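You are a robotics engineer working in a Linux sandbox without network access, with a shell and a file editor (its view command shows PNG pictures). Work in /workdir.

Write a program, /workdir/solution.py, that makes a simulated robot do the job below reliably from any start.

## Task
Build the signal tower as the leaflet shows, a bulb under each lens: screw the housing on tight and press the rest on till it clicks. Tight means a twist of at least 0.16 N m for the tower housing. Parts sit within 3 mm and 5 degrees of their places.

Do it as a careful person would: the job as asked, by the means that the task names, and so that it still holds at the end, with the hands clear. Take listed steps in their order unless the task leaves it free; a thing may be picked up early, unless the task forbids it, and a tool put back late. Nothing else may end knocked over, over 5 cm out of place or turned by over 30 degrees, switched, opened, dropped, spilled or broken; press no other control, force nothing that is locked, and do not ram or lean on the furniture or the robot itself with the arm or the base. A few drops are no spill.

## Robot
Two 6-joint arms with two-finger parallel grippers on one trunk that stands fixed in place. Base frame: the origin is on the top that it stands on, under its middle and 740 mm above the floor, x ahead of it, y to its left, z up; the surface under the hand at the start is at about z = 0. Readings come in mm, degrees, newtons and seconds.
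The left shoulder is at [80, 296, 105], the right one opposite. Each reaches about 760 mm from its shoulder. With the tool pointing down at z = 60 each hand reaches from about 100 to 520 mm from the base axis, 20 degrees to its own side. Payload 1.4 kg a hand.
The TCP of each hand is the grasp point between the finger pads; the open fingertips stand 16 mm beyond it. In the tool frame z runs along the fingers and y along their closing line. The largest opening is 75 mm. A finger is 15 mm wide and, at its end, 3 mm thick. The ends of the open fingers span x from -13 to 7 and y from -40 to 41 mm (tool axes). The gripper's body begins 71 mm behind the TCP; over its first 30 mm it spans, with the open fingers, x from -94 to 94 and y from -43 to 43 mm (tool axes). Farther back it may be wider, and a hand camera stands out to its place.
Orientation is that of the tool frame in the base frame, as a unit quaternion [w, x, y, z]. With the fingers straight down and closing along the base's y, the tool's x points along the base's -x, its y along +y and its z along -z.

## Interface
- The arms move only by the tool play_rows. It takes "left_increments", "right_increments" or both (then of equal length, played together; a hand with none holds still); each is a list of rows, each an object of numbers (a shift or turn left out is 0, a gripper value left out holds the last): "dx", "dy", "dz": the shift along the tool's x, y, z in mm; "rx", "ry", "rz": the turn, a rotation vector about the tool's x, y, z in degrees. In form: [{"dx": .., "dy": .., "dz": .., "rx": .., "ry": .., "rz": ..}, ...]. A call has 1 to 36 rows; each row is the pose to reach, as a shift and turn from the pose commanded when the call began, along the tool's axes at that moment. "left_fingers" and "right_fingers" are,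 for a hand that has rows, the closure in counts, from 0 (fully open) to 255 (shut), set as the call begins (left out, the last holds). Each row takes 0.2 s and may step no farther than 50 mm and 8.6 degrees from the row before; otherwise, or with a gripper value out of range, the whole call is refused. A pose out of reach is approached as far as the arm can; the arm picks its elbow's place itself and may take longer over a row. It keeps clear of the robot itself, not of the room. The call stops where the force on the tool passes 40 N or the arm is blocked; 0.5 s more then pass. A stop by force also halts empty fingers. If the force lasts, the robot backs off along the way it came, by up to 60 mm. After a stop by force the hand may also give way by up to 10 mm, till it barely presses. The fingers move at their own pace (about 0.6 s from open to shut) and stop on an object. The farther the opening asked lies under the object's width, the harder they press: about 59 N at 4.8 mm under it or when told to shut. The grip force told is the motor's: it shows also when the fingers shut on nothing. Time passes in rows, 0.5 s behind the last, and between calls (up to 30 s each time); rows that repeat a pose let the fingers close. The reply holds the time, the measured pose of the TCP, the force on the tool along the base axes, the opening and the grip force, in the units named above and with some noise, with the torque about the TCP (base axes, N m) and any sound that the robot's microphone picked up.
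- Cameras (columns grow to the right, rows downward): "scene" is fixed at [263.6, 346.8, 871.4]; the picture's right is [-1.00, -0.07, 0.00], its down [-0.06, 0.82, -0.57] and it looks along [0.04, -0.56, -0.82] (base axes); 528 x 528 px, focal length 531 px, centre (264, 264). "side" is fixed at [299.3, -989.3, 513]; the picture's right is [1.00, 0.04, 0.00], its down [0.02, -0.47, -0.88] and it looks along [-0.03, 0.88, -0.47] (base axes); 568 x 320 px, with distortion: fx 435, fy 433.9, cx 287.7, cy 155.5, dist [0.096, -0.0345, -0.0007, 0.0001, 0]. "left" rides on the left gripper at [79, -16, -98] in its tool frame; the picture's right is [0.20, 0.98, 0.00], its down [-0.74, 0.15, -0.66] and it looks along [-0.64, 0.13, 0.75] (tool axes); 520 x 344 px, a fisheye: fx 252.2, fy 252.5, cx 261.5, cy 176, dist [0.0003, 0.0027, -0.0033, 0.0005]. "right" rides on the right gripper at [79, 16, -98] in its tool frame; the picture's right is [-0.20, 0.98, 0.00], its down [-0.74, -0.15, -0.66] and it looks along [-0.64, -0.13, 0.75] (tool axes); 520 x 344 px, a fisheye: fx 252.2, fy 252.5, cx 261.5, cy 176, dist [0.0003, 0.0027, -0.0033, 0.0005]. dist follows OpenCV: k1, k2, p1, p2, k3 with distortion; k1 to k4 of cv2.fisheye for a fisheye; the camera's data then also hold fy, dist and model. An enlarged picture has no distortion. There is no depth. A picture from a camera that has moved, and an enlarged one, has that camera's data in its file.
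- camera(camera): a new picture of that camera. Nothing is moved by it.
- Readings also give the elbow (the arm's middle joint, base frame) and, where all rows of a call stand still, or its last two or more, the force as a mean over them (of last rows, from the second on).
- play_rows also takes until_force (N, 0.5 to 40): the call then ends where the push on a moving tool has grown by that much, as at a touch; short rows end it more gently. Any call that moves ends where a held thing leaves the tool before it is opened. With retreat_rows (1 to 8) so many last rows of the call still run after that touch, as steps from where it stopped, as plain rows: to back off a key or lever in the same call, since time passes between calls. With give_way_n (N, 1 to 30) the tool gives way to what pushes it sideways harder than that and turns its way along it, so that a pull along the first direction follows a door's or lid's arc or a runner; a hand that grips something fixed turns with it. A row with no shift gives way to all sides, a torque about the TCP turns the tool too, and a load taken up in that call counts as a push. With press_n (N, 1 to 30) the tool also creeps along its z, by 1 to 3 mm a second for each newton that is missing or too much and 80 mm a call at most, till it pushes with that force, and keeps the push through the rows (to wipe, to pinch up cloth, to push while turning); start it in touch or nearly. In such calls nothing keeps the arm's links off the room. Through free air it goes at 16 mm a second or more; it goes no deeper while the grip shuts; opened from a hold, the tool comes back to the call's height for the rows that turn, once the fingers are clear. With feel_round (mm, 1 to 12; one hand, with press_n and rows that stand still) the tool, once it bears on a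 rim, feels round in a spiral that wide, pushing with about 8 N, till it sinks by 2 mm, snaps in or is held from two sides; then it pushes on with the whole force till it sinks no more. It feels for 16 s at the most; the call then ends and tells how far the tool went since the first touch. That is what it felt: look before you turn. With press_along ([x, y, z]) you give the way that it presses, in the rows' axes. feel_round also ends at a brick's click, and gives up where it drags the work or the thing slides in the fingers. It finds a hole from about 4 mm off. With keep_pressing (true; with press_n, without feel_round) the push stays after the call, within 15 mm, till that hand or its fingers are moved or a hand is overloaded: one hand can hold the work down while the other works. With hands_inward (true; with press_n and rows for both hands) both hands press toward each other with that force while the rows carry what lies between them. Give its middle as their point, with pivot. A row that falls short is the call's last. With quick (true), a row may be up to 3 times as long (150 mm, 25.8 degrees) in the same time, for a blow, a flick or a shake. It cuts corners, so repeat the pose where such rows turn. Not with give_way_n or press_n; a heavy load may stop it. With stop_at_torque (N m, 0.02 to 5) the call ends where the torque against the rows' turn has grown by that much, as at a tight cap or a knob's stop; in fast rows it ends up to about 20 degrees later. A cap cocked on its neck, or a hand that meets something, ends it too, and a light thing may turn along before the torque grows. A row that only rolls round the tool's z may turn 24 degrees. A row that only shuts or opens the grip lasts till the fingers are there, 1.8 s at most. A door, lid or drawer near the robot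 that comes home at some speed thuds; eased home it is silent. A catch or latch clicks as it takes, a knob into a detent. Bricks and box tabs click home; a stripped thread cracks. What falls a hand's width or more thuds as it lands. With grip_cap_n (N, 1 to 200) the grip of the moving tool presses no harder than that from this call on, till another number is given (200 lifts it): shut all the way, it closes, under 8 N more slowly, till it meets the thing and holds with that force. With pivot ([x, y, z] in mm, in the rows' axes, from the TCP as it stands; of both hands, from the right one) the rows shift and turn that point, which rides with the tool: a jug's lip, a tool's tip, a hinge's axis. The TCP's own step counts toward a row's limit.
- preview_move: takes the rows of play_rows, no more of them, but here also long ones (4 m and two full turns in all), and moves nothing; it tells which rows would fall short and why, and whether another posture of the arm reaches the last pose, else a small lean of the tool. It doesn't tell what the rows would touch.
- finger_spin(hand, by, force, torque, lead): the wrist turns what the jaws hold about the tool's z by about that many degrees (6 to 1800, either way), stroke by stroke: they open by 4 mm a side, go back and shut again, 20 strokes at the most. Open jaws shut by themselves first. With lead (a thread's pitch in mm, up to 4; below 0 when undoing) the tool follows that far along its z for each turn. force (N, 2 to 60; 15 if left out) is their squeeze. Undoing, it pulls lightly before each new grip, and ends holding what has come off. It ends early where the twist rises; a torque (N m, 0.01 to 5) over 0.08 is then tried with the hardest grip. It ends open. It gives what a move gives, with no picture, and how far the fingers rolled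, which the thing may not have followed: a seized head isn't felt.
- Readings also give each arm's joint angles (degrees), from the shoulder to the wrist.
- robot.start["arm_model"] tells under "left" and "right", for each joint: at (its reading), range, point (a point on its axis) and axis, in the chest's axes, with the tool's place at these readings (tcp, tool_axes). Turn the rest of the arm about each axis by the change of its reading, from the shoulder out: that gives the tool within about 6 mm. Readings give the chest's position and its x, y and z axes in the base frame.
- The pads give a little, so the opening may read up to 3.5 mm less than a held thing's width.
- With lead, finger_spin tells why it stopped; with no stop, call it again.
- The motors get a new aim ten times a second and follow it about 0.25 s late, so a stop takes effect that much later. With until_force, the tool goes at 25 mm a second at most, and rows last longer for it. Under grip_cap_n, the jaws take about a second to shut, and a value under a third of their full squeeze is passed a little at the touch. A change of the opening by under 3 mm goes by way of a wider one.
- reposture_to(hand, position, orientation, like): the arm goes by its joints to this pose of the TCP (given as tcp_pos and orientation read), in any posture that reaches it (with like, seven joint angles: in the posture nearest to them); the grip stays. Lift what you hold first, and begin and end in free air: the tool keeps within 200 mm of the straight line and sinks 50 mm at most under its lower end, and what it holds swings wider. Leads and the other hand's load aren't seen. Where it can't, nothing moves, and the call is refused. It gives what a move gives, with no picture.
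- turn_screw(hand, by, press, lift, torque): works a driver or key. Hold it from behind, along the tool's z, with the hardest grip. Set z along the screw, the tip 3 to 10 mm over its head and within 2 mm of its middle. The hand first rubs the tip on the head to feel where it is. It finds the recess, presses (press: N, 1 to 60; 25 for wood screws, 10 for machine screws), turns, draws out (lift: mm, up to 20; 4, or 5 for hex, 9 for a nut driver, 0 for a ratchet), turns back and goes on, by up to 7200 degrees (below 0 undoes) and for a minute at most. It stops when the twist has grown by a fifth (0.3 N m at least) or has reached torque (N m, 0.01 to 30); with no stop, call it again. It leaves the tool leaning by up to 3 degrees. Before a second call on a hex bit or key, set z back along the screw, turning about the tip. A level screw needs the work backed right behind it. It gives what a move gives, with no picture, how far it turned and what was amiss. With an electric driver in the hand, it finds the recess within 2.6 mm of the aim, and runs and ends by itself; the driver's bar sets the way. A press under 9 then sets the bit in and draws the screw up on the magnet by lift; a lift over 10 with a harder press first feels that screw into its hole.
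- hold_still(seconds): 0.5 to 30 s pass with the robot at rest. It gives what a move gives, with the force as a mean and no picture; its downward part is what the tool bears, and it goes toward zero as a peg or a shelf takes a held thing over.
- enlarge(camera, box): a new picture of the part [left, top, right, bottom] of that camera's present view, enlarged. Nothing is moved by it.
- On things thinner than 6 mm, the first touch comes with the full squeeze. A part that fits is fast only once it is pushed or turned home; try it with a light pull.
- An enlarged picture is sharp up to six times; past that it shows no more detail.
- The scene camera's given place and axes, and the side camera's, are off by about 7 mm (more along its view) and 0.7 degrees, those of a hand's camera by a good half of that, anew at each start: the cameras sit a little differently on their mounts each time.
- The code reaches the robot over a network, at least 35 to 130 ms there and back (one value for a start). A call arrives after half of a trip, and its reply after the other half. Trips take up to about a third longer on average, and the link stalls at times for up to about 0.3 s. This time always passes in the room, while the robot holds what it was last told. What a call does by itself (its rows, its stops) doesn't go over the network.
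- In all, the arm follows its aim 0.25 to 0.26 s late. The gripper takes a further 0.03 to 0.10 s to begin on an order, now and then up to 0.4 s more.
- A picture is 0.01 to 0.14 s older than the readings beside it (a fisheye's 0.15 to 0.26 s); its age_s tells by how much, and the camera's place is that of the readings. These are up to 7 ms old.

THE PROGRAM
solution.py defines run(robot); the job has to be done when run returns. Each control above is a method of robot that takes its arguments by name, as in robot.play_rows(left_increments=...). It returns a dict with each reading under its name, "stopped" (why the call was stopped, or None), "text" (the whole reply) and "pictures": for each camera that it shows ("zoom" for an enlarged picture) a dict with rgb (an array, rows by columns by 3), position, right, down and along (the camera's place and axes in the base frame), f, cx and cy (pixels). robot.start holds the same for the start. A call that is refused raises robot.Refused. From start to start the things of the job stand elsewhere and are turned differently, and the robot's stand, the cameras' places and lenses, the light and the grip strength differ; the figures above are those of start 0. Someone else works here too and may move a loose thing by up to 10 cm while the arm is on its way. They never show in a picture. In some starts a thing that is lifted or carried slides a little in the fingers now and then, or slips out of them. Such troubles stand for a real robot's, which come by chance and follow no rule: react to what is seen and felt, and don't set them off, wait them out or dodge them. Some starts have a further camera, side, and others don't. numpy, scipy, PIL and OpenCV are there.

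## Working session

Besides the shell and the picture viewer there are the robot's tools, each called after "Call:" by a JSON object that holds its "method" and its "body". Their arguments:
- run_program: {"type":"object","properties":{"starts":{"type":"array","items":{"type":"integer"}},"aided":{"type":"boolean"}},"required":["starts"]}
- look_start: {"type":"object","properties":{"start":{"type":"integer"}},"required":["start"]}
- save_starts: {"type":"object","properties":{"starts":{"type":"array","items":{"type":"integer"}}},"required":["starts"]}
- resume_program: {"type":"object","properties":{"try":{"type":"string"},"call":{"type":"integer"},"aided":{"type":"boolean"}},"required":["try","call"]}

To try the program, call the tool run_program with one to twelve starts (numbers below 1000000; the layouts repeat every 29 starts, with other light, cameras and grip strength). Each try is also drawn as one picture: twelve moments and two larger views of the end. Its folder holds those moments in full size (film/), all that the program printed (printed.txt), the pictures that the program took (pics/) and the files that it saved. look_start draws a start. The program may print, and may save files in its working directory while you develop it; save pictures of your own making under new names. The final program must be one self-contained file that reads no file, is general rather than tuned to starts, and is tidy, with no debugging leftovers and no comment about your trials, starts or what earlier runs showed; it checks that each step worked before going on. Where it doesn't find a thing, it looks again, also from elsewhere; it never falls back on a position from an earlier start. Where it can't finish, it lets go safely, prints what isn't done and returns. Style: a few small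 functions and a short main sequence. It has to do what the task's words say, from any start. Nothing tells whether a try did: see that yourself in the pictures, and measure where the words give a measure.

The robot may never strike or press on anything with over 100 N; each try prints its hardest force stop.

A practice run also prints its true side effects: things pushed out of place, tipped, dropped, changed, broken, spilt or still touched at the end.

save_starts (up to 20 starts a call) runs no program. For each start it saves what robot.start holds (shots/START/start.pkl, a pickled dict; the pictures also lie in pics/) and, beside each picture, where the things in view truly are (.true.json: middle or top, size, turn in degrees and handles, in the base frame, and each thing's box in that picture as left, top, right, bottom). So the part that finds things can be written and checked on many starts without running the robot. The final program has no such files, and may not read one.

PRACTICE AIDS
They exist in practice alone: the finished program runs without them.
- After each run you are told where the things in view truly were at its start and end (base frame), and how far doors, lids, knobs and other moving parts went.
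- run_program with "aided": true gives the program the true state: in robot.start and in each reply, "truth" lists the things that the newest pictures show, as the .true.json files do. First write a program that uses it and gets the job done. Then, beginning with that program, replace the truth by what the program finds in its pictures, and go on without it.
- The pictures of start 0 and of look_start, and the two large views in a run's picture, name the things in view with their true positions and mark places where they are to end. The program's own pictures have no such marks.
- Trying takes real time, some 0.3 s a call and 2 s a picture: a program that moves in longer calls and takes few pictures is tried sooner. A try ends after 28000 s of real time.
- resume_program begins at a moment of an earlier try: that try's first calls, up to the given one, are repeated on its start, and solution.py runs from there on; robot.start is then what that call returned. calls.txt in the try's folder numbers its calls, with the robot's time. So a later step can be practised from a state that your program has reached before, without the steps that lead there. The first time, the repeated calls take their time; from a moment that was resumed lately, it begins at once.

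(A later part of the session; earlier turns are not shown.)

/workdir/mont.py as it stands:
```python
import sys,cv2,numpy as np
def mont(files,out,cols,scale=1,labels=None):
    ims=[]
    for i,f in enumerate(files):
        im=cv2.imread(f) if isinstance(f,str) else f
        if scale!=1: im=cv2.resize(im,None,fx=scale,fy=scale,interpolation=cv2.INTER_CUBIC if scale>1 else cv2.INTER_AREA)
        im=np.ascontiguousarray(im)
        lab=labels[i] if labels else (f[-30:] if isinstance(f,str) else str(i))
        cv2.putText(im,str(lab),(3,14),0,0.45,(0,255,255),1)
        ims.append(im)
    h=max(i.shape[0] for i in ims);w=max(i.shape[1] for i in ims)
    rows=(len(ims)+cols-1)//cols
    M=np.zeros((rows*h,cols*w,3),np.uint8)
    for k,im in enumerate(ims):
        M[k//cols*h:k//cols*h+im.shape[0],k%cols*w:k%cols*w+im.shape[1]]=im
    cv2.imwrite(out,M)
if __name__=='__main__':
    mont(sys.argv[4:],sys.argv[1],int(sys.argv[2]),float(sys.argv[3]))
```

View /workdir/v/a.png

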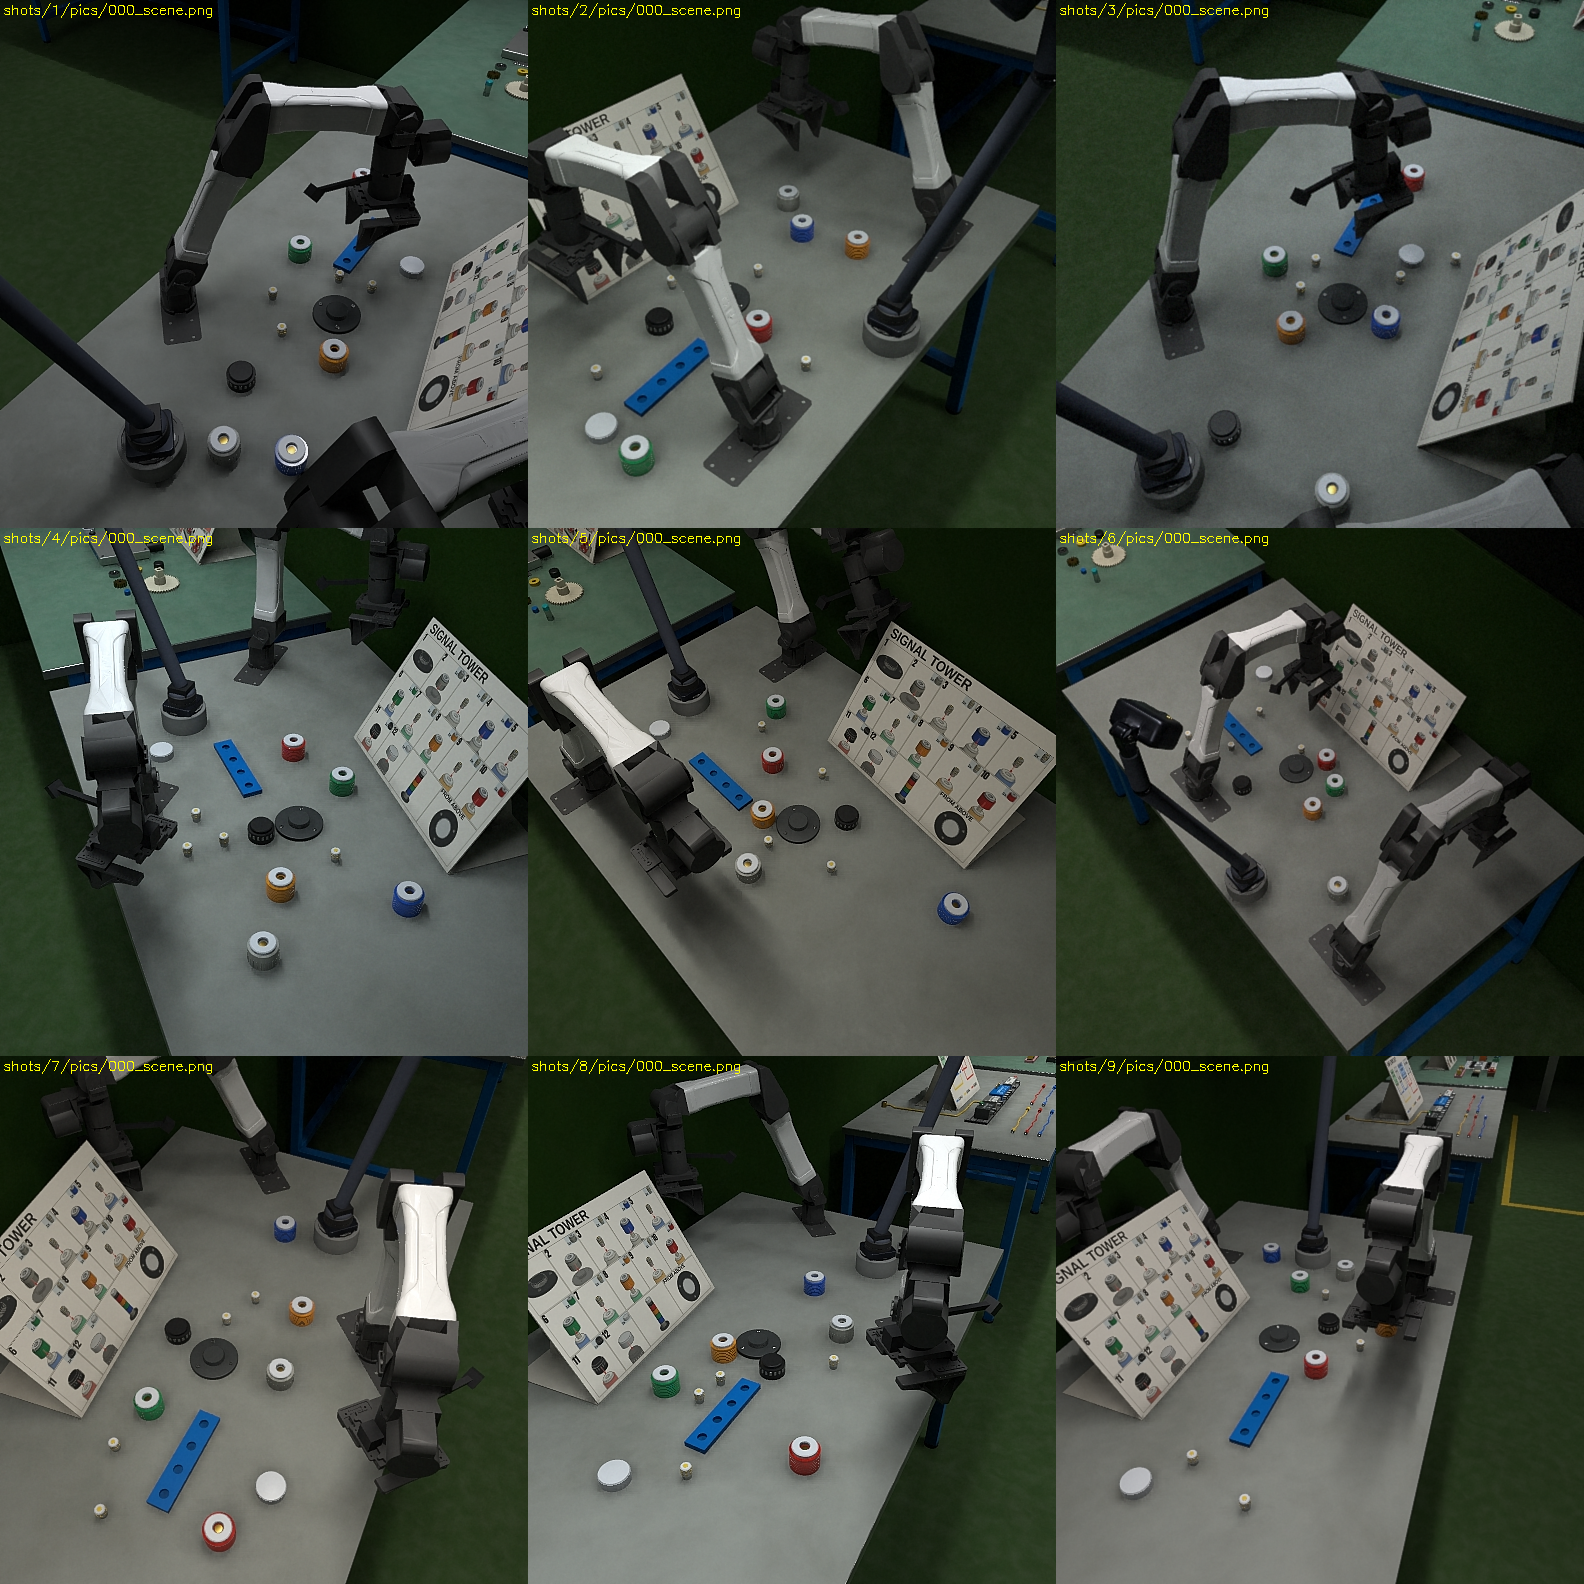

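View /workdir/v/b.png

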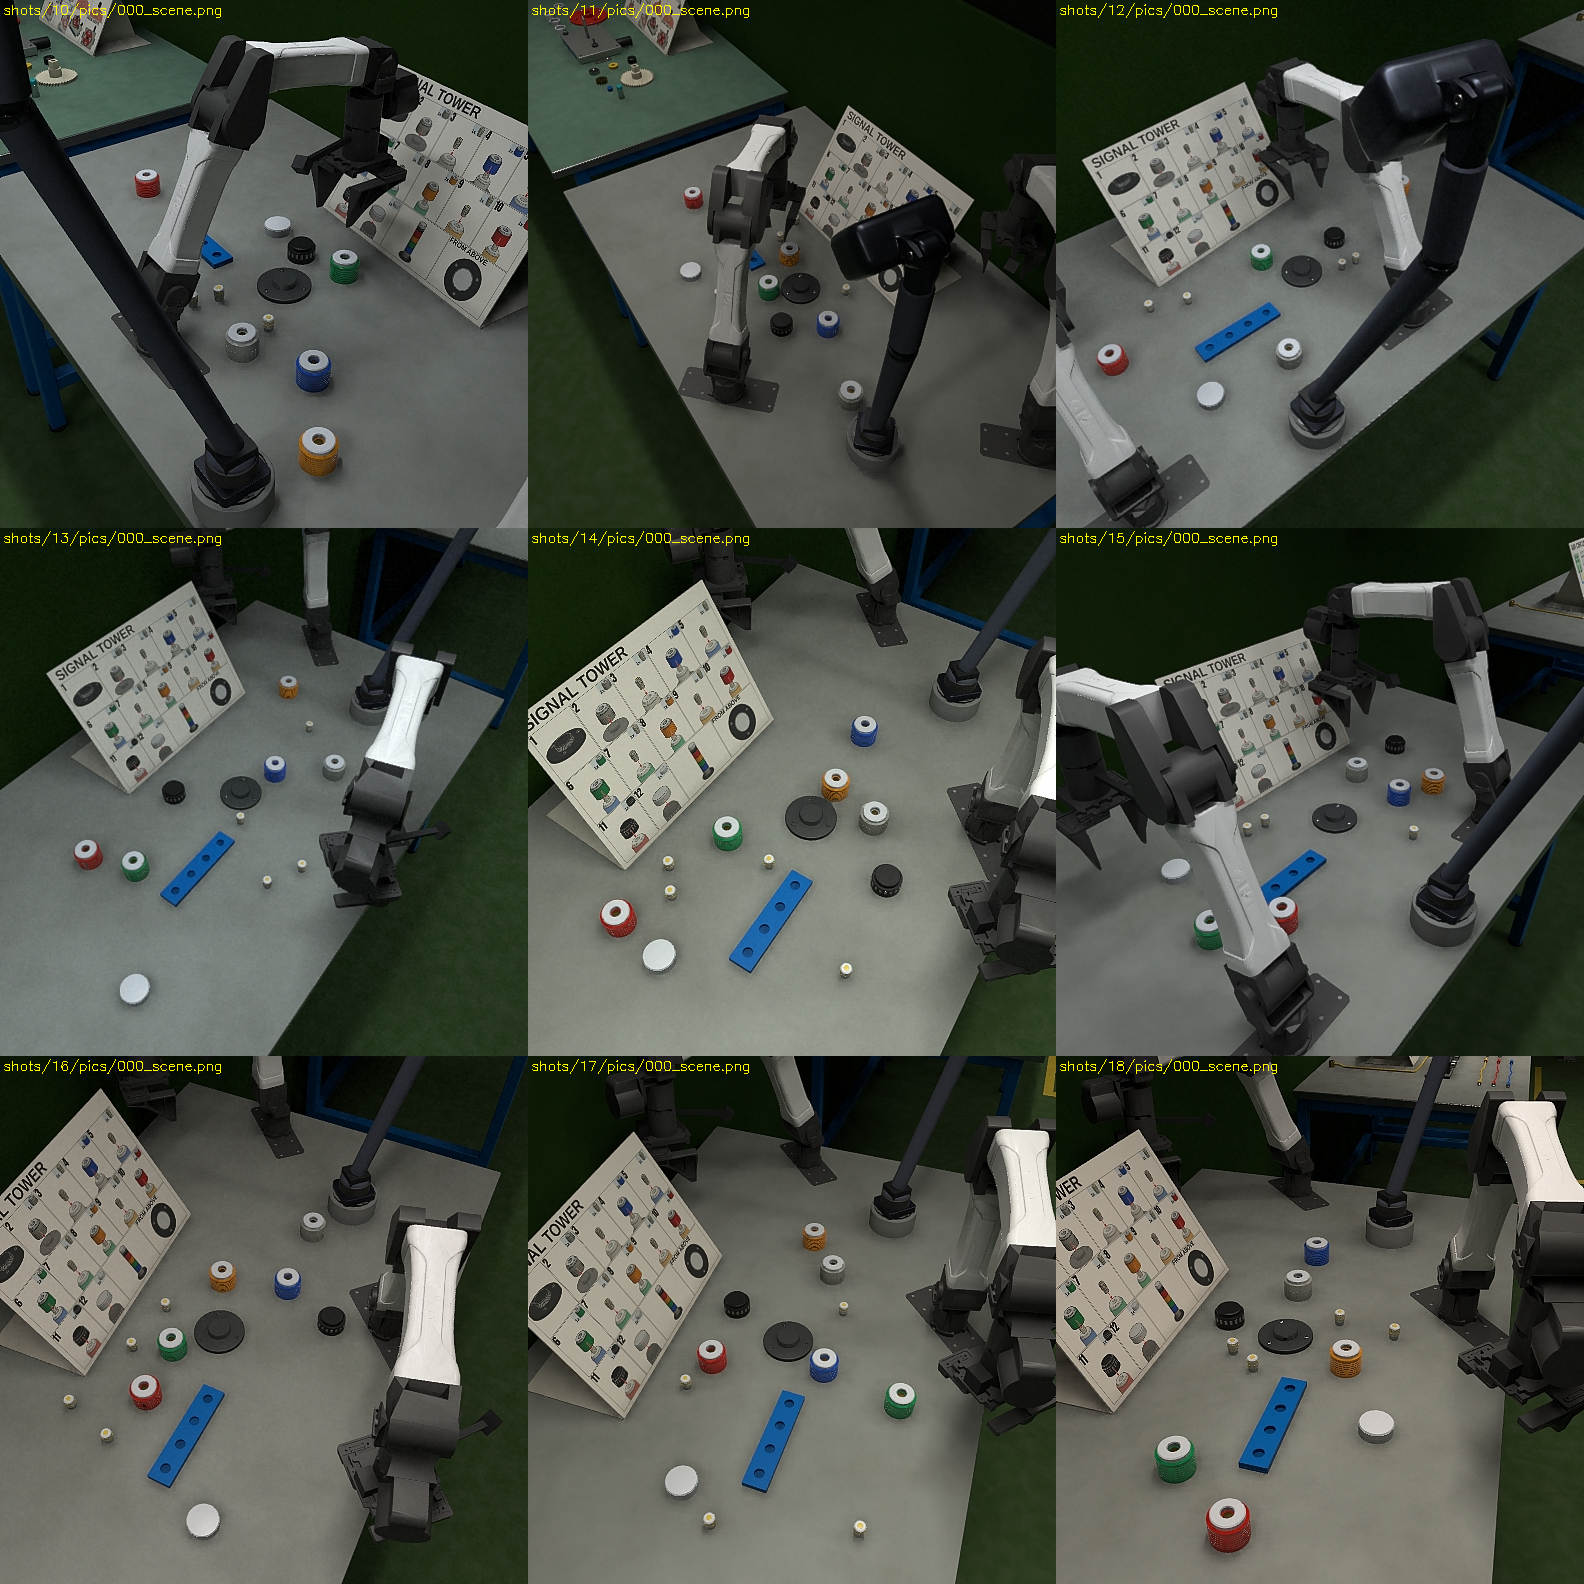

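```bash
cd /workdir; cat > lay.py <<'E'
import json,glob,pickle,numpy as np
def things(s):
    d={}
    for f in glob.glob(f'shots/{s}/pics/*.true.json'):
        for t in json.load(open(f))['things']:
            d[(t['name'],tuple(t['centre']))]=t
    return list(d.values())
if __name__=='__main__':
  for s in range(40):
    if s==36: continue
    st=pickle.load(open(f'shots/{s}/start.pkl','rb'))
    T=things(s)
    print(s,list(st['pictures']),st['left_tcp_pos'],st['right_tcp_pos'],st['pictures']['scene']['position'],st['pictures']['scene']['f'], 'side' in st['pictures'] and st['pictures']['side']['position'])
    print('   ',' '.join(f"{t['name'].split()[-1][:4]}({t['centre'][0]:.0f},{t['centre'][1]:.0f}"+(f",{t['yaw']}" if t['name']=='leaflet' else '')+(f" tilt{t['tilt']}" if t['tilt'] else '')+")" for t in sorted(T,key=lambda t:t['name'])))
E
python3 lay.py
cat > solution.py <<'E'
def run(robot):
    import numpy as np, cv2
    def z(cam,box,n):
        r=robot.enlarge(camera=cam,box=box)
        p=r['pictures']['zoom']
        print(n,{k:(v.shape if k=='rgb' else v) for k,v in p.items()}, r.keys(), r['text'])
    z('scene',[0,50,260,340],'a')
    z('scene',[0,130,130,260],'a')
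    z('scene',[100,80,240,220],'a')
    z('scene',[40,220,170,350],'a')
    z('scene',[240,230,380,370],'a')
    z('scene',[60,300,200,440],'a')
    z('left',[150,0,400,200],'a')
    z('right',[150,0,400,200],'a')
E
```

```text
0 ['scene', 'right', 'left', 'side'] [389.5, 218.8, 132.0] [397.3, -297.4, 131.5] [263.6 346.8 871.4] 530.9 [ 299.3 -989.3  513. ]
    buzz(425,-321) leaf(558,-2,-41.0) bulb(289,-17) bulb(110,148) bulb(112,-156) bulb(280,-313) lens(580,-338) lens(363,-87) lens(301,-388) lens(146,-224) cap(234,-244) hous(372,-224)
1 ['scene', 'right', 'left', 'side'] [398.7, 297.4, 134.4] [388.9, -219.5, 131.2] [  92.3 -404.4  801.1] 539.1 [-1578.6  -573.6   808.2]
    buzz(152,102) leaf(588,69,-125.0) bulb(241,186) bulb(438,258) bulb(242,277) bulb(382,297) lens(205,-53) lens(322,384) lens(317,111) lens(525,592) cap(539,300) hous(107,-19)
2 ['scene', 'right', 'left', 'side'] [397.5, 297.3, 133.7] [397.3, -297.5, 132.1] [-395.   840.   941.3] 725.3 [ 199.4 -761.7  371.6]
    buzz(351,224) leaf(588,49,-94.0) bulb(294,9) bulb(407,133) bulb(350,374) bulb(79,150) lens(301,-148) lens(174,452) lens(179,-169) lens(196,132) cap(260,445) hous(389,-217)
3 ['scene', 'right', 'left', 'side'] [397.1, 297.7, 132.4] [307.2, -297.5, 130.5] [ 102.8 -388.   878.1] 592.4 [-481.2  -21.5  556.3]
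    buzz(93,42) leaf(576,10,-132.0) bulb(474,225) bulb(289,263) bulb(592,231) bulb(338,317) lens(406,139) lens(262,338) lens(246,183) lens(611,466) cap(518,271) hous(216,-110)
4 ['scene', 'right', 'left', 'side'] [306.5, 297.5, 142.0] [158.6, -539.1, 131.3] [  690.3 -1164.6   966.9] 725.3 [ 982.8 -817.1  389.7]
    buzz(299,-267) leaf(577,-12,-50.0) bulb(196,-363) bulb(447,-275) bulb(169,-275) bulb(246,-315) lens(592,-330) lens(395,-83) lens(384,-381) lens(267,-16) cap(10,-123) hous(409,-519)
5 ['scene', 'right', 'left', 'side'] [305.1, 297.2, 179.6] [399.2, -297.3, 130.6] [ 835.5 -418.1  868.9] 486.1 [1234.1 -299.9  383.2]
    buzz(512,30) leaf(549,233,-6.0) bulb(198,69) bulb(396,75) bulb(570,-75) bulb(445,-127) lens(783,27) lens(175,135) lens(389,-94) lens(295,17) cap(34,-113) hous(464,-195)
6 ['scene', 'right', 'left', 'side'] [395.9, 297.5, 131.7] [399.2, -297.6, 130.7] [-356.6 -752.2 1557.4] 725.3 [-432.5 1251.3  499.9]
    buzz(153,239) leaf(579,168,-90.0) bulb(203,362) bulb(335,416) bulb(346,237) bulb(133,467) lens(445,-137) lens(340,85) lens(250,65) lens(375,164) cap(433,530) hous(157,-150)
7 ['scene', 'right', 'left', 'side'] [158.4, 539.4, 131.9] [388.6, -219.6, 130.9] [460.3 805.3 871. ] 552.3 [ 461.2 1112.6  316.9]
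    buzz(402,132) leaf(553,26,-129.0) bulb(607,431) bulb(231,108) bulb(565,326) bulb(304,139) lens(101,-54) lens(491,272) lens(159,177) lens(443,527) cap(343,487) hous(253,299)
8 ['scene', 'right', 'left', 'side'] [158.5, 539.6, 136.5] [388.9, -219.3, 131.2] [ 561.8 1109.6  713.8] 582.2 [ 608.  1957.3  658.6]
    buzz(349,300) leaf(606,77,-130.0) bulb(495,341) bulb(233,323) bulb(449,306) bulb(544,503) lens(177,50) lens(547,290) lens(426,225) lens(360,531) cap(650,474) hous(182,234)
9 ['scene', 'right', 'left', 'side'] [396.8, 297.4, 131.9] [399.3, -298.6, 130.8] [1086.6  415.   689.9] 475.2 [1872.1  626.   738.3]
    buzz(275,141) leaf(438,-184,178.0) bulb(326,230) bulb(743,165) bulb(698,44) bulb(169,97) lens(31,-112) lens(142,18) lens(240,267) lens(419,163) cap(768,-19) hous(52,111)
10 ['scene', 'right', 'left', 'side'] [399.0, 297.2, 121.3] [398.5, -297.7, 131.0] [-286.  -461.1  752.3] 718.1 [-178.8 1138.7  409.6]
    buzz(377,353) leaf(593,239,-94.0) bulb(192,334) bulb(149,346) bulb(215,227) bulb(121,408) lens(203,101) lens(402,266) lens(120,-14) lens(263,714) cap(392,444) hous(154,209)
11 ['scene', 'right', 'left', 'side'] [399.0, 297.7, 125.3] [387.8, -219.6, 132.1] [-521.4   38.  1058. ] 590.1 [ 412.6 1492.   520.8]
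    buzz(234,230) leaf(546,62,-134.0) bulb(501,296) bulb(570,270) bulb(362,107) bulb(286,392) lens(252,130) lens(326,282) lens(442,259) lens(590,556) cap(343,479) hous(88,56)
12 ['scene', 'right', 'left', 'side'] [398.9, 297.4, 124.8] [399.5, -298.0, 130.6] [-324.4  259.4  848.4] 511.6 [ -443.  -1260.8   386. ]
    buzz(328,-320) leaf(584,-124,-82.0) bulb(245,-313) bulb(415,112) bulb(383,40) bulb(250,-276) lens(223,-432) lens(379,-148) lens(363,-575) lens(337,226) cap(159,120) hous(136,-41)
13 ['scene', 'right', 'left', 'side'] [158.3, 539.3, 131.6] [307.1, -297.4, 130.7] [418.  953.1 917. ] 528.4 [ 777.8 1498.6  567.7]
    buzz(499,196) leaf(516,-37,-135.0) bulb(332,448) bulb(363,290) bulb(260,423) bulb(164,42) lens(270,168) lens(581,375) lens(188,-104) lens(673,334) cap(584,613) hous(138,185)
14 ['scene', 'right', 'left', 'side'] [158.7, 539.8, 131.9] [388.8, -218.9, 131.1] [529.3 807.9 922.3] 614.8 [ 863.3 1010.   443.1]
    buzz(264,366) leaf(590,37,-138.0) bulb(610,313) bulb(445,291) bulb(370,498) bulb(608,258) lens(207,48) lens(503,223) lens(296,162) lens(694,341) cap(639,413) hous(249,247)
15 ['scene', 'right', 'left', 'side'] [398.7, 297.4, 132.6] [397.2, -297.4, 131.4] [-217.2  543.   639.1] 514.2 [ 138.8 -933.1  349.4]
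    buzz(363,-416) leaf(561,-157,-90.0) bulb(398,48) bulb(336,195) bulb(392,7) bulb(146,-151) lens(238,-240) lens(257,256) lens(205,-325) lens(191,166) cap(413,207) hous(360,-255)
16 ['scene', 'right', 'left', 'side'] [187.3, 625.9, 120.7] [307.0, -297.6, 130.5] [475.2 822.9 913.6] 608.2 [-911.1  122.4  658.4]
    buzz(156,263) leaf(535,4,-131.0) bulb(509,196) bulb(432,130) bulb(583,354) bulb(630,273) lens(203,160) lens(441,221) lens(313,103) lens(506,299) cap(474,535) hous(104,40)
17 ['scene', 'right', 'left', 'side'] [158.6, 539.5, 134.1] [387.2, -219.2, 132.0] [646.1 841.2 823.3] 590.2 [ 332.3 1146.   377.8]
    buzz(407,95) leaf(594,30,-133.0) bulb(554,228) bulb(228,193) bulb(601,477) bulb(413,579) lens(326,300) lens(245,419) lens(186,-14) lens(495,199) cap(618,399) hous(199,93)
18 ['scene', 'right', 'left', 'side'] [186.6, 625.9, 105.9] [389.0, -219.3, 131.0] [ 738.7 1009.8  651. ] 654.5 [ 589.3 1536.1  377. ]
    buzz(417,126) leaf(569,44,-136.0) bulb(255,222) bulb(436,264) bulb(446,209) bulb(197,302) lens(180,9) lens(608,401) lens(308,329) lens(588,529) cap(344,469) hous(272,104)
19 ['scene', 'right', 'left', 'side'] [190.4, 625.3, 119.8] [307.7, -297.3, 130.6] [ 739.  1245.7  868.9] 725.3 [1156.2 2050.5 1077.2]
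    buzz(357,105) leaf(503,-41,-142.0) bulb(642,411) bulb(307,288) bulb(368,459) bulb(365,398) lens(234,-2) lens(452,222) lens(123,-102) lens(489,293) cap(235,350) hous(189,136)
20 ['scene', 'right', 'left', 'side'] [396.9, 297.4, 130.4] [399.9, -297.3, 130.5] [-163.2  724.3 1057.7] 725.3 [ 265.2 1080.8  601.7]
    buzz(410,-453) leaf(591,-22,-94.0) bulb(198,-145) bulb(314,94) bulb(349,-180) bulb(396,-237) lens(188,-211) lens(311,244) lens(269,-196) lens(137,-131) cap(344,-27) hous(231,-387)
21 ['scene', 'right', 'left', 'side'] [187.2, 626.3, 116.3] [307.6, -297.5, 130.4] [ 574.4 1001.4  748.4] 552.0 [1099.2  792.1  425.9]
    buzz(127,-57) leaf(526,-43,-134.0) bulb(398,106) bulb(218,166) bulb(241,339) bulb(299,26) lens(118,96) lens(361,463) lens(289,217) lens(638,432) cap(516,312) hous(149,225)
22 ['scene', 'right', 'left', 'side'] [398.9, 297.1, 124.5] [387.3, -219.6, 131.2] [1043.4  380.3  716. ] 570.7 [ 862.6 1287.5  500.9]
    buzz(234,346) leaf(605,58,-135.0) bulb(403,405) bulb(510,299) bulb(511,212) bulb(514,360) lens(177,-64) lens(657,390) lens(250,184) lens(441,121) cap(425,494) hous(349,83)
23 ['scene', 'right', 'left', 'side'] [158.3, 538.9, 131.8] [388.1, -219.1, 130.9] [792.9 845.6 806.7] 521.7 [ 969.  1400.3  413.7]
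    buzz(202,212) leaf(573,31,-146.0) bulb(361,292) bulb(564,301) bulb(712,419) bulb(656,372) lens(421,166) lens(501,239) lens(123,72) lens(490,558) cap(344,408) hous(306,73)
24 ['scene', 'right', 'left', 'side'] [158.3, 538.9, 125.9] [307.1, -297.2, 130.7] [255.6 852.4 878.8] 583.1 [ 662.8 1067.6  378.5]
    buzz(359,315) leaf(528,15,-128.0) bulb(596,403) bulb(480,533) bulb(520,344) bulb(472,318) lens(345,130) lens(296,468) lens(134,5) lens(423,471) cap(541,274) hous(267,34)
25 ['scene', 'right', 'left', 'side'] [158.6, 539.6, 130.5] [307.7, -297.1, 130.0] [ 539.2 1166.5 1185.5] 725.3 [ 568.6 1221.4  421.8]
    buzz(473,271) leaf(520,1,-129.0) bulb(405,145) bulb(627,518) bulb(381,110) bulb(279,188) lens(151,-94) lens(581,388) lens(117,180) lens(324,497) cap(682,325) hous(235,309)
26 ['scene', 'right', 'left', 'side'] [187.2, 625.9, 120.8] [389.2, -219.2, 131.1] [-300.3  146.9  831.4] 544.2 [-282.  -351.2  443. ]
    buzz(184,69) leaf(597,90,-123.0) bulb(435,246) bulb(618,500) bulb(272,79) bulb(545,525) lens(257,-30) lens(246,251) lens(220,159) lens(458,509) cap(650,437) hous(267,340)
27 ['scene', 'right', 'left', 'side'] [187.4, 626.2, 119.6] [387.7, -219.7, 129.5] [395.1 984.6 796.2] 442.5 [-884.4   48.7  526.5]
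    buzz(459,261) leaf(617,66,-129.0) bulb(257,286) bulb(555,401) bulb(326,523) bulb(284,138) lens(44,119) lens(568,291) lens(149,16) lens(673,394) cap(378,434) hous(224,114)
28 ['scene', 'right', 'left', 'side'] [397.4, 296.9, 131.8] [399.5, -297.5, 131.0] [-245.6  403.9  863.1] 627.0 [437.9 788.  412.9]
    buzz(270,27) leaf(523,-77,-86.0) bulb(329,113) bulb(297,173) bulb(143,-55) bulb(337,173) lens(209,-188) lens(105,35) lens(93,-129) lens(288,-166) cap(430,238) hous(241,-327)
29 ['scene', 'right', 'left', 'side'] [389.3, 218.8, 132.0] [397.4, -297.3, 131.4] [-799.1  -98.9  762.4] 624.4 [  379.6 -1010.7   434. ]
    buzz(425,-321) leaf(558,-2,-41.0) bulb(289,-17) bulb(110,148) bulb(112,-156) bulb(280,-313) lens(580,-338) lens(363,-87) lens(301,-388) lens(146,-224) cap(234,-244) hous(372,-224)
30 ['scene', 'right', 'left', 'side'] [398.6, 297.3, 134.3] [388.9, -219.6, 131.0] [  90.3 -344.5  858.2] 545.7 [ 490.1 1136.4  433.1]
    buzz(152,102) leaf(588,69,-125.0) bulb(241,186) bulb(438,258) bulb(242,277) bulb(382,297) lens(205,-53) lens(322,384) lens(317,111) lens(525,592) cap(539,300) hous(107,-19)
31 ['scene', 'right', 'left', 'side'] [397.2, 297.2, 133.8] [397.1, -297.6, 132.0] [-329.9  906.2  922.3] 725.3 [-664.8 1903.4  868.7]
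    buzz(351,224) leaf(588,49,-94.0) bulb(294,9) bulb(407,133) bulb(350,374) bulb(79,150) lens(301,-148) lens(174,452) lens(179,-169) lens(196,132) cap(260,445) hous(389,-217)
32 ['scene', 'right', 'left', 'side'] [396.6, 297.6, 132.6] [307.7, -297.4, 130.9] [ 673.2 1999.5 1417.4] 725.3 [ 318.3 1132.9  381.3]
    buzz(93,42) leaf(576,10,-132.0) bulb(474,225) bulb(289,263) bulb(592,231) bulb(338,317) lens(406,139) lens(262,338) lens(246,183) lens(611,466) cap(518,271) hous(216,-110)
33 ['scene', 'right', 'left', 'side'] [306.4, 297.4, 142.0] [158.5, -539.1, 131.3] [ 425.3 -855.3  867.3] 607.4 [-494.1  281.2  437.7]
    buzz(299,-267) leaf(577,-12,-50.0) bulb(196,-363) bulb(447,-275) bulb(169,-275) bulb(246,-315) lens(592,-330) lens(395,-83) lens(384,-381) lens(267,-16) cap(10,-123) hous(409,-519)
34 ['scene', 'right', 'left', 'side'] [305.1, 297.4, 179.7] [398.8, -297.3, 131.2] [1030.1 -308.8  758.3] 496.0 [-399.5 -311.8  418.4]
    buzz(512,30) leaf(549,233,-6.0) bulb(198,69) bulb(396,75) bulb(570,-75) bulb(445,-127) lens(783,27) lens(175,135) lens(389,-94) lens(295,17) cap(34,-113) hous(464,-195)
35 ['scene', 'right', 'left', 'side'] [396.1, 297.5, 131.7] [399.4, -297.5, 130.8] [ -712.5 -1398.1  1519.6] 725.3 [-188.3 1002.5  380.6]
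    buzz(153,239) leaf(579,168,-90.0) bulb(203,362) bulb(335,416) bulb(346,237) bulb(133,467) lens(445,-137) lens(340,85) lens(250,65) lens(375,164) cap(433,530) hous(157,-150)
37 ['scene', 'right', 'left', 'side'] [158.6, 539.6, 136.3] [389.2, -219.3, 131.0] [ 703.6 1404.8  859.3] 725.3 [ 443.1 1997.6  567.7]
    buzz(349,300) leaf(606,77,-130.0) bulb(495,341) bulb(233,323) bulb(449,306) bulb(544,503) lens(177,50) lens(547,290) lens(426,225) lens(360,531) cap(650,474) hous(182,234)
38 ['scene', 'right', 'left', 'side'] [397.3, 297.3, 131.8] [307.1, -297.8, 130.6] [1211.   700.3 1502.7] 725.3 [1246.7  368.5  376.7]
    buzz(275,141) leaf(437,-184,178.0) bulb(326,230) bulb(743,165) bulb(698,44) bulb(169,97) lens(31,-112) lens(142,18) lens(240,267) lens(419,163) cap(768,-19) hous(52,111)
39 ['scene', 'right', 'left', 'side'] [399.2, 297.5, 121.2] [398.5, -297.5, 131.1] [-178.8 1014.2 1228.6] 708.8 [  37.4 1176.4  486.6]
    buzz(377,353) leaf(593,239,-94.0) bulb(192,334) bulb(149,346) bulb(215,227) bulb(121,408) lens(203,101) lens(402,266) lens(120,-14) lens(263,714) cap(392,444) hous(154,209)
```

Call:
{"method": "run_program", "body": {"starts": [14], "aided": true}}

```text
start 14: the program ran to its end; ended at 1 s after 8 calls; force stops 0; side effects: none; picture: runs/003_start14/film.png
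truly, at the start (base frame, mm): tower housing middle [249.0, 247.0, 21.0], turned -4.0 degrees; led bulb middle [610.0, 313.0, 13.0], turned -157.0 degrees; lens middle [207.0, 48.0, 21.0], turned 125.0 degrees; led bulb middle [445.0, 291.0, 13.0], turned 76.0 degrees; lens middle [503.0, 223.0, 21.0], turned -176.0 degrees; led bulb middle [370.0, 498.0, 13.0], turned -165.0 degrees; lens middle [296.0, 162.0, 21.0], turned 82.0 degrees; led bulb middle [608.0, 258.0, 13.0], turned -22.0 degrees; lens middle [694.0, 341.0, 21.0], turned 160.0 degrees; buzzer middle [264.0, 366.0, 16.0], turned 177.0 degrees; tower cap middle [639.0, 413.0, 10.0], turned -175.0 degrees; leaflet middle [590.0, 37.0, 133.0], turned -138.0 degrees
truly, at the end (base frame, mm): tower housing middle [249.0, 247.0, 21.0], turned -4.0 degrees; led bulb middle [610.0, 313.0, 13.0], turned -157.0 degrees; lens middle [207.0, 48.0, 21.0], turned 125.0 degrees; led bulb middle [445.0, 291.0, 13.0], turned 76.0 degrees; lens middle [503.0, 223.0, 21.0], turned -176.0 degrees; led bulb middle [370.0, 498.0, 13.0], turned -165.0 degrees; lens middle [296.0, 162.0, 21.0], turned 82.0 degrees; led bulb middle [608.0, 258.0, 13.0], turned -22.0 degrees; lens middle [694.0, 341.0, 21.0], turned 160.0 degrees; buzzer middle [264.0, 366.0, 16.0], turned 177.0 degrees; tower cap middle [639.0, 413.0, 10.0], turned -175.0 degrees; leaflet middle [590.0, 37.0, 133.0], turned -138.0 degrees
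and cy of its own', 'truth', 'pictures']) 4.06 times; it has an f, cx and cy of its own
a {'position': array([529.3, 807.9, 922.3]), 'right': array([-0.9778,  0.2097,  0.    ]), 'down': array([ 0.169 ,  0.7881, -0.592 ]), 'along': array([-0.1241, -0.5788, -0.806 ]), 'f': 2318.8, 'cx': 618.5, 'cy': 693.9, 'age_s': 0.083, 'rgb': (528, 528, 3)} dict_keys(['stopped', 'text', '3.77 times; it has an f, cx and cy of its own', 'truth', 'pictures']) 3.77 times; it has an f, cx and cy of its own
a {'position': array([529.3, 807.9, 922.3]), 'right': array([-0.9778,  0.2097,  0.    ]), 'down': array([ 0.169 ,  0.7881, -0.592 ]), 'along': array([-0.1241, -0.5788, -0.806 ]), 'f': 2497.2, 'cx': 909.8, 'cy': 178.7, 'age_s': 0.07, 'rgb': (528, 528, 3)} dict_keys(['stopped', 'text', '4.06 times; it has an f, cx and cy of its own', 'truth', 'pictures']) 4.06 times; it has an f, cx and cy of its own
a {'position': array([529.3, 807.9, 922.3]), 'right': array([-0.9778,  0.2097,  0.    ]), 'down': array([ 0.169 ,  0.7881, -0.592 ]), 'along': array([-0.1241, -0.5788, -0.806 ]), 'f': 2318.8, 'cx': 90.5, 'cy': 128.2, 'age_s': 0.037, 'rgb': (528, 528, 3)} dict_keys(['stopped', 'text', '3.77 times; it has an f, cx and cy of its own', 'truth', 'pictures']) 3.77 times; it has an f, cx and cy of its own
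a {'position': array([529.3, 807.9, 922.3]), 'right': array([-0.9778,  0.2097,  0.    ]), 'down': array([ 0.169 ,  0.7881, -0.592 ]), 'along': array([-0.1241, -0.5788, -0.806 ]), 'f': 2318.8, 'cx': 769.4, 'cy': -135.8, 'age_s': 0.071, 'rgb': (528, 528, 3)} dict_keys(['stopped', 'text', '3.77 times; it has an f, cx and cy of its own', 'truth', 'pictures']) 3.77 times; it has an f, cx and cy of its own
a {'position': array([ 80.3, 521.4, 230.1]), 'right': array([-0.2085,  0.9779,  0.0103]), 'down': array([0.7416, 0.1513, 0.6536]), 'along': array([ 0.6377,  0.1439, -0.7568]), 'f': 388.2, 'cx': 225.0, 'cy': 426.3, 'age_s': 0.214, 'rgb': (520, 520, 3)} dict_keys(['stopped', 'text', '1.54 times; it has an f, cx and cy of its own', 'truth', 'pictures']) 1.54 times; it has an f, cx and cy of its own
a {'position': array([ 310.4, -203.5,  229.5]), 'right': array([0.1974, 0.9803, 0.0078]), 'down': array([ 0.7376, -0.1538,  0.6574]), 'along': array([ 0.6456, -0.124 , -0.7535]), 'f': 388.2, 'cx': 225.0, 'cy': 426.3, 'age_s': 0.202, 'rgb': (520, 520, 3)} dict_keys(['stopped', 'text', '1.54 times; it has an f, cx and cy of its own', 'truth', 'pictures']) 1.54 times; it has an f, cx and cy of its own
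```

```bash
cd /workdir; ls -R runs/003_start14; cat runs/003_start14/calls.txt; python3 mont.py v/a.png 3 1 runs/003_start14/pics/*zoom*.png
```

```text
runs/003_start14:
calls.txt
film
film.png
pics
printed.txt
solution.py

runs/003_start14/film:
00_0s.png
01_0s.png
02_0s.png
03_0s.png
04_0s.png
05_0s.png
06_1s.png
07_1s.png
08_1s.png
09_1s.png
10_1s.png
11_1s.png

runs/003_start14/pics:
000_left.json
000_left.png
000_right.json
000_right.png
000_scene.json
000_scene.png
000_side.json
000_side.png
001_zoom.json
001_zoom.png
002_zoom.json
002_zoom.png
003_zoom.json
003_zoom.png
004_zoom.json
004_zoom.png
005_zoom.json
005_zoom.png
006_zoom.json
006_zoom.png
007_zoom.json
007_zoom.png
008_zoom.json
008_zoom.png
1 0.1 s enlarge
2 0.2 s enlarge
3 0.3 s enlarge
4 0.4 s enlarge
5 0.5 s enlarge
6 0.6 s enlarge
7 0.7 s enlarge
8 0.8 s enlarge
```

View /workdir/v/a.png

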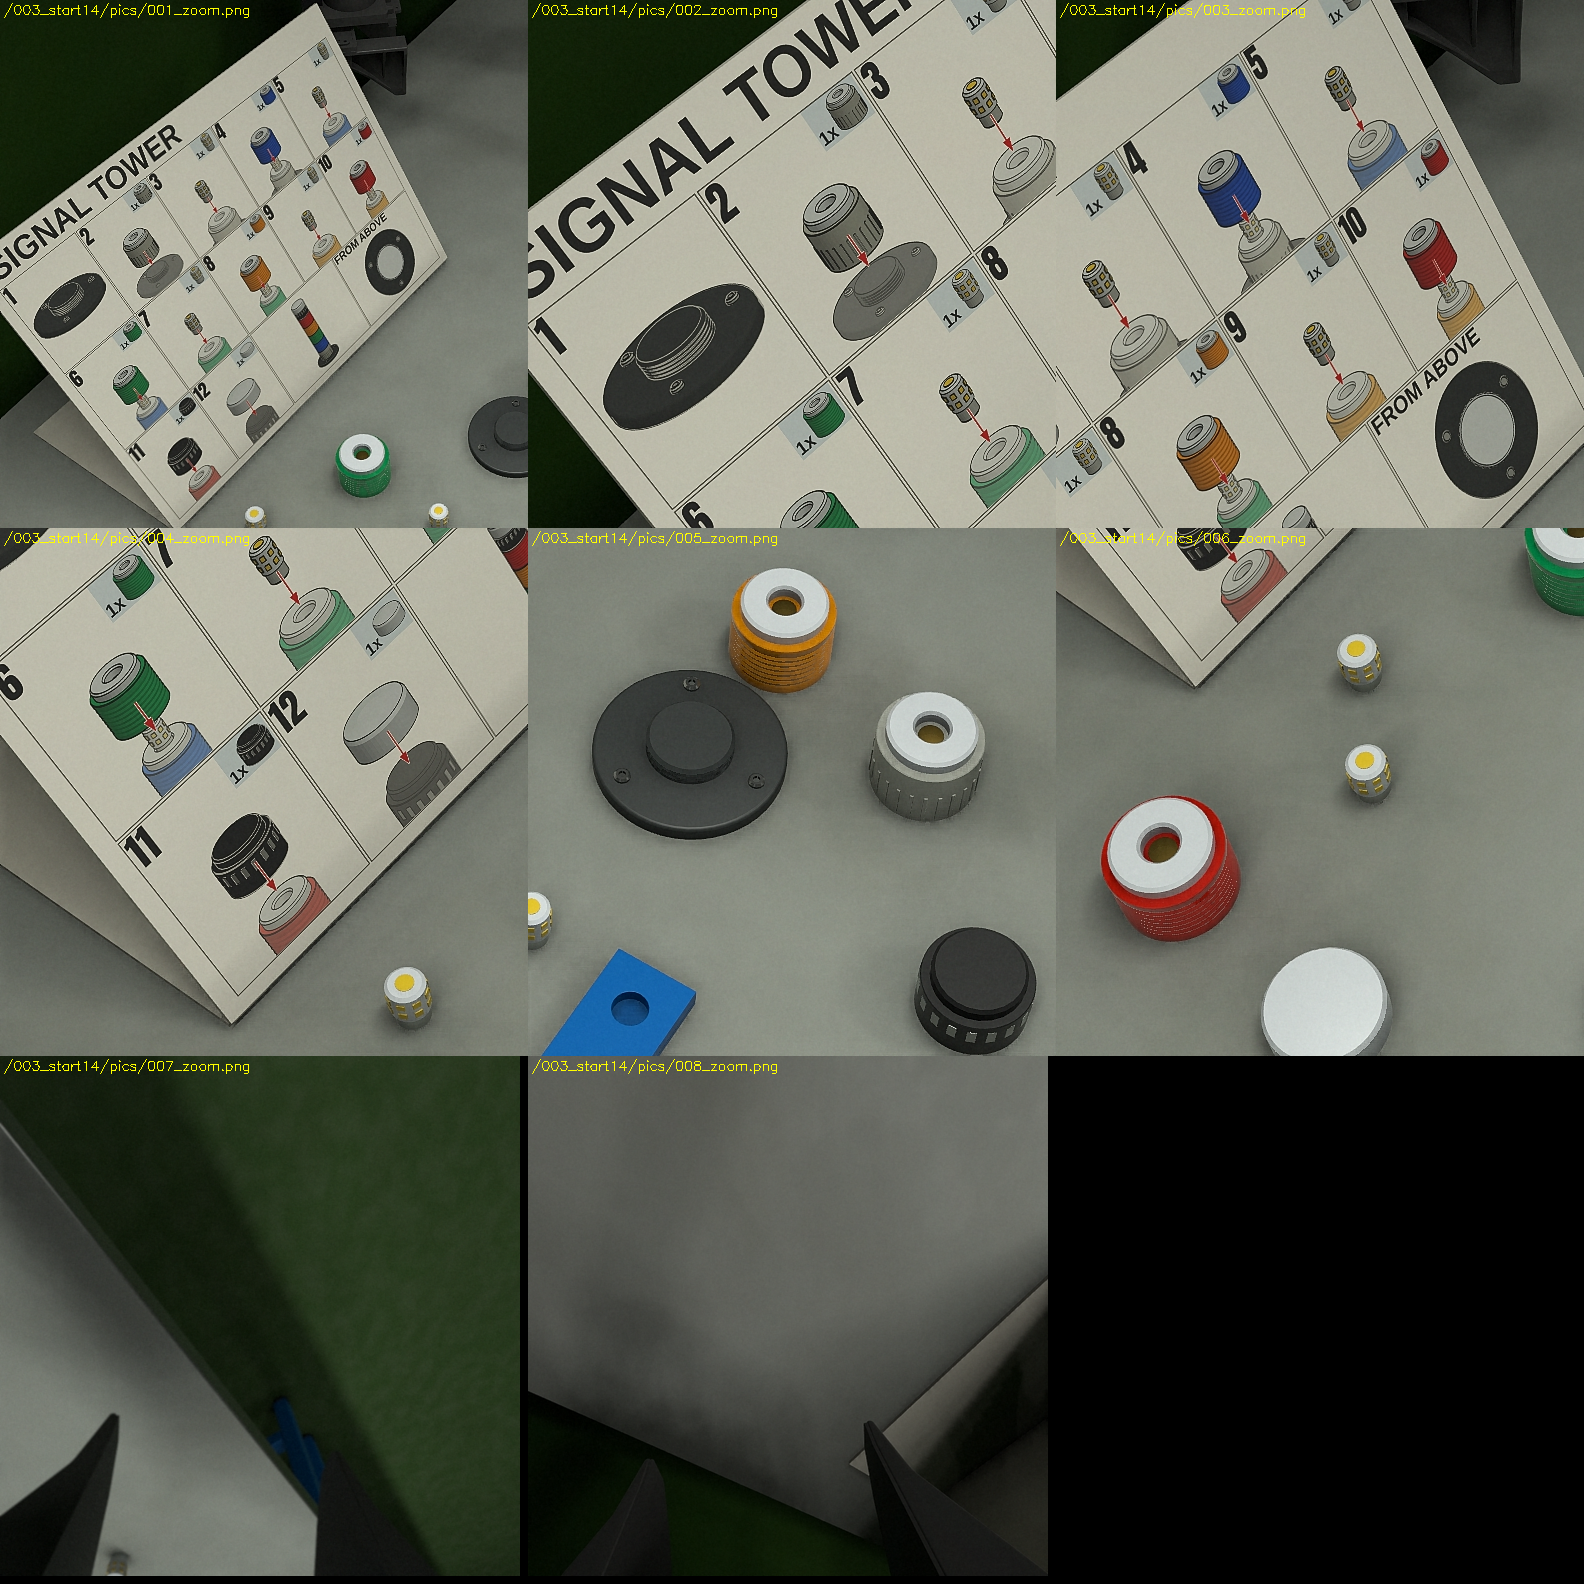

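```bash
cd /workdir; cat > solution.py <<'E'
import time, os, pickle
import numpy as np, cv2
from scipy.spatial.transform import Rotation as Rot
def run(robot):
    print(os.getcwd(), os.listdir('.'), os.path.exists('/workdir/mont.py'), [a for a in dir(robot) if a[0]!='_'])
    def show(n,r,t0):
        print('---',n,'real %.2f'%(time.time()-t0), list(r.get('pictures',{})), r['stopped'])
        print('\n'.join(l for l in r['text'].split('\n') if not l.startswith('right') and not l.startswith('chest')))
    def rows(n,rs,**k):
        t0=time.time(); r=robot.play_rows(left_increments=rs,**k); show(n,r,t0); return r
    rows('still',[{}])
    rows('up',[{'dz':-20}])
    t0=time.time(); r=robot.preview_move(left_increments=[{'dz':-20},{'dz':-120}]); print(r)
    rows('fwd',[{'dx':-30*i,'dy':-15*i} for i in range(1,7)])
    t0=time.time(); r=robot.hold_still(seconds=1); show('hold',r,t0)
    for c in (0,80,200,255):
        rows('fing%d'%c,[{}]*4,left_fingers=c)
        t0=time.time(); r=robot.camera(camera='left'); show('cam',r,t0)
        t0=time.time(); r=robot.enlarge(camera='left',box=[160,70,360,270]); show('enl',r,t0)
    print(r['truth'])
E
```

```text
(no output)
```

Call:
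{"method": "run_program", "body": {"starts": [14], "aided": true}}

```text
start 14: the program ran to its end; ended at 12 s after 17 calls; force stops 0; side effects: none; picture: runs/004_start14/film.png
truly, at the start (base frame, mm): tower housing middle [249.0, 247.0, 21.0], turned -4.0 degrees; led bulb middle [610.0, 313.0, 13.0], turned -157.0 degrees; lens middle [207.0, 48.0, 21.0], turned 125.0 degrees; led bulb middle [445.0, 291.0, 13.0], turned 76.0 degrees; lens middle [503.0, 223.0, 21.0], turned -176.0 degrees; led bulb middle [370.0, 498.0, 13.0], turned -165.0 degrees; lens middle [296.0, 162.0, 21.0], turned 82.0 degrees; led bulb middle [608.0, 258.0, 13.0], turned -22.0 degrees; lens middle [694.0, 341.0, 21.0], turned 160.0 degrees; buzzer middle [264.0, 366.0, 16.0], turned 177.0 degrees; tower cap middle [639.0, 413.0, 10.0], turned -175.0 degrees; leaflet middle [590.0, 37.0, 133.0], turned -138.0 degrees
truly, at the end (base frame, mm): tower housing middle [249.0, 247.0, 21.0], turned -4.0 degrees; led bulb middle [610.0, 313.0, 13.0], turned -157.0 degrees; lens middle [207.0, 48.0, 21.0], turned 125.0 degrees; led bulb middle [445.0, 291.0, 13.0], turned 76.0 degrees; lens middle [503.0, 223.0, 21.0], turned -176.0 degrees; led bulb middle [370.0, 498.0, 13.0], turned -165.0 degrees; lens middle [296.0, 162.0, 21.0], turned 82.0 degrees; led bulb middle [608.0, 258.0, 13.0], turned -22.0 degrees; lens middle [694.0, 341.0, 21.0], turned 160.0 degrees; buzzer middle [264.0, 366.0, 16.0], turned 177.0 degrees; tower cap middle [639.0, 413.0, 10.0], turned -175.0 degrees; leaflet middle [590.0, 37.0, 133.0], turned -138.0 degrees
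left_ft_torque: [-0.01, -0.02, 0.03]
left_opening: 16.0
left_gripper_force: 0.1
left_joint angles: [-25.1, 19.2, 0.0, 76.6, 84.2, 90.3, -25.0]
left_elbow: [157.2, 345.0, 354.0]
left joints allow a turn about the tool's z of: [90.0, -150.0]
--- cam real 1.36 ['left'] None
taken
--- enl real 1.04 ['zoom'] None
2.31 times; it has an f, cx and cy of its own
--- fing255 real 1.43 [] None
t: 11.9
left_tcp_pos: [338.8, 452.6, 149.2]
left_orientation: [0.0, -0.002, 1.0, 0.003]
left_force: [-0.7, -0.5, -0.7]
left_mean force: [-0.96, -0.32, -0.34]
left_ft_torque: [0.03, -0.01, 0.01]
left_opening: 0.0
left_gripper_force: 40.3
left_joint angles: [-25.2, 19.3, 0.0, 76.5, 84.2, 90.2, -24.9]
left_elbow: [157.0, 345.9, 353.9]
left joints allow a turn about the tool's z of: [90.0, -150.0]
--- cam real 1.41 ['left'] None
taken
--- enl real 1.05 ['zoom'] None
2.31 times; it has an f, cx and cy of its own
[{'name': 'tower housing', 'centre': [249.0, 247.0, 21.0], 'size': [50.0, 50.0, 41.0], 'yaw': -4.0, 'tilt': 0, 'foot_top_z': [0.0, 41.0]}, {'name': 'led bulb', 'centre': [610.0, 313.0, 13.0], 'size': [17.0, 17.0, 26.0], 'yaw': -157.0, 'tilt': 0, 'foot_top_z': [0.0, 26.0]}, {'name': 'lens', 'centre': [207.0, 48.0, 21.0], 'size': [50.0, 50.0, 41.0], 'yaw': 125.0, 'tilt': 0, 'foot_top_z': [0.0, 41.0]}, {'name': 'led bulb', 'centre': [445.0, 291.0, 13.0], 'size': [17.0, 17.0, 26.0], 'yaw': 76.0, 'tilt': 0, 'foot_top_z': [0.0, 26.0]}, {'name': 'lens', 'centre': [503.0, 223.0, 21.0], 'size': [50.0, 50.0, 41.0], 'yaw': -176.0, 'tilt': 0, 'foot_top_z': [0.0, 41.0]}, {'name': 'led bulb', 'centre': [370.0, 498.0, 13.0], 'size': [17.0, 17.0, 26.0], 'yaw': -165.0, 'tilt': 0, 'foot_top_z': [0.0, 26.0]}, {'name': 'lens', 'centre': [296.0, 162.0, 21.0], 'size': [50.0, 50.0, 41.0], 'yaw': 82.0, 'tilt': 0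, 'foot_top_z': [0.0, 41.0]}, {'name': 'led bulb', 'centre': [608.0, 258.0, 13.0], 'size': [17.0, 17.0, 26.0], 'yaw': -22.0, 'tilt': 0, 'foot_top_z': [0.0, 26.0]}, {'name': 'lens', 'centre': [694.0, 341.0, 21.0], 'size': [50.0, 50.0, 41.0], 'yaw': 160.0, 'tilt': 0, 'foot_top_z': [0.0, 41.0]}, {'name': 'buzzer', 'centre': [264.0, 366.0, 16.0], 'size': [50.0, 50.0, 31.0], 'yaw': 177.0, 'tilt': 0, 'foot_top_z': [0.0, 31.0]}, {'name': 'tower cap', 'centre': [639.0, 413.0, 10.0], 'size': [50.0, 50.0, 19.0], 'yaw': -175.0, 'tilt': 0, 'foot_top_z': [0.0, 19.0]}, {'name': 'leaflet', 'centre': [590.0, 37.0, 133.0], 'size': [420.0, 193.0, 265.0], 'yaw': -138.0, 'tilt': 0, 'foot_top_z': [0.0, 265.0]}]
```

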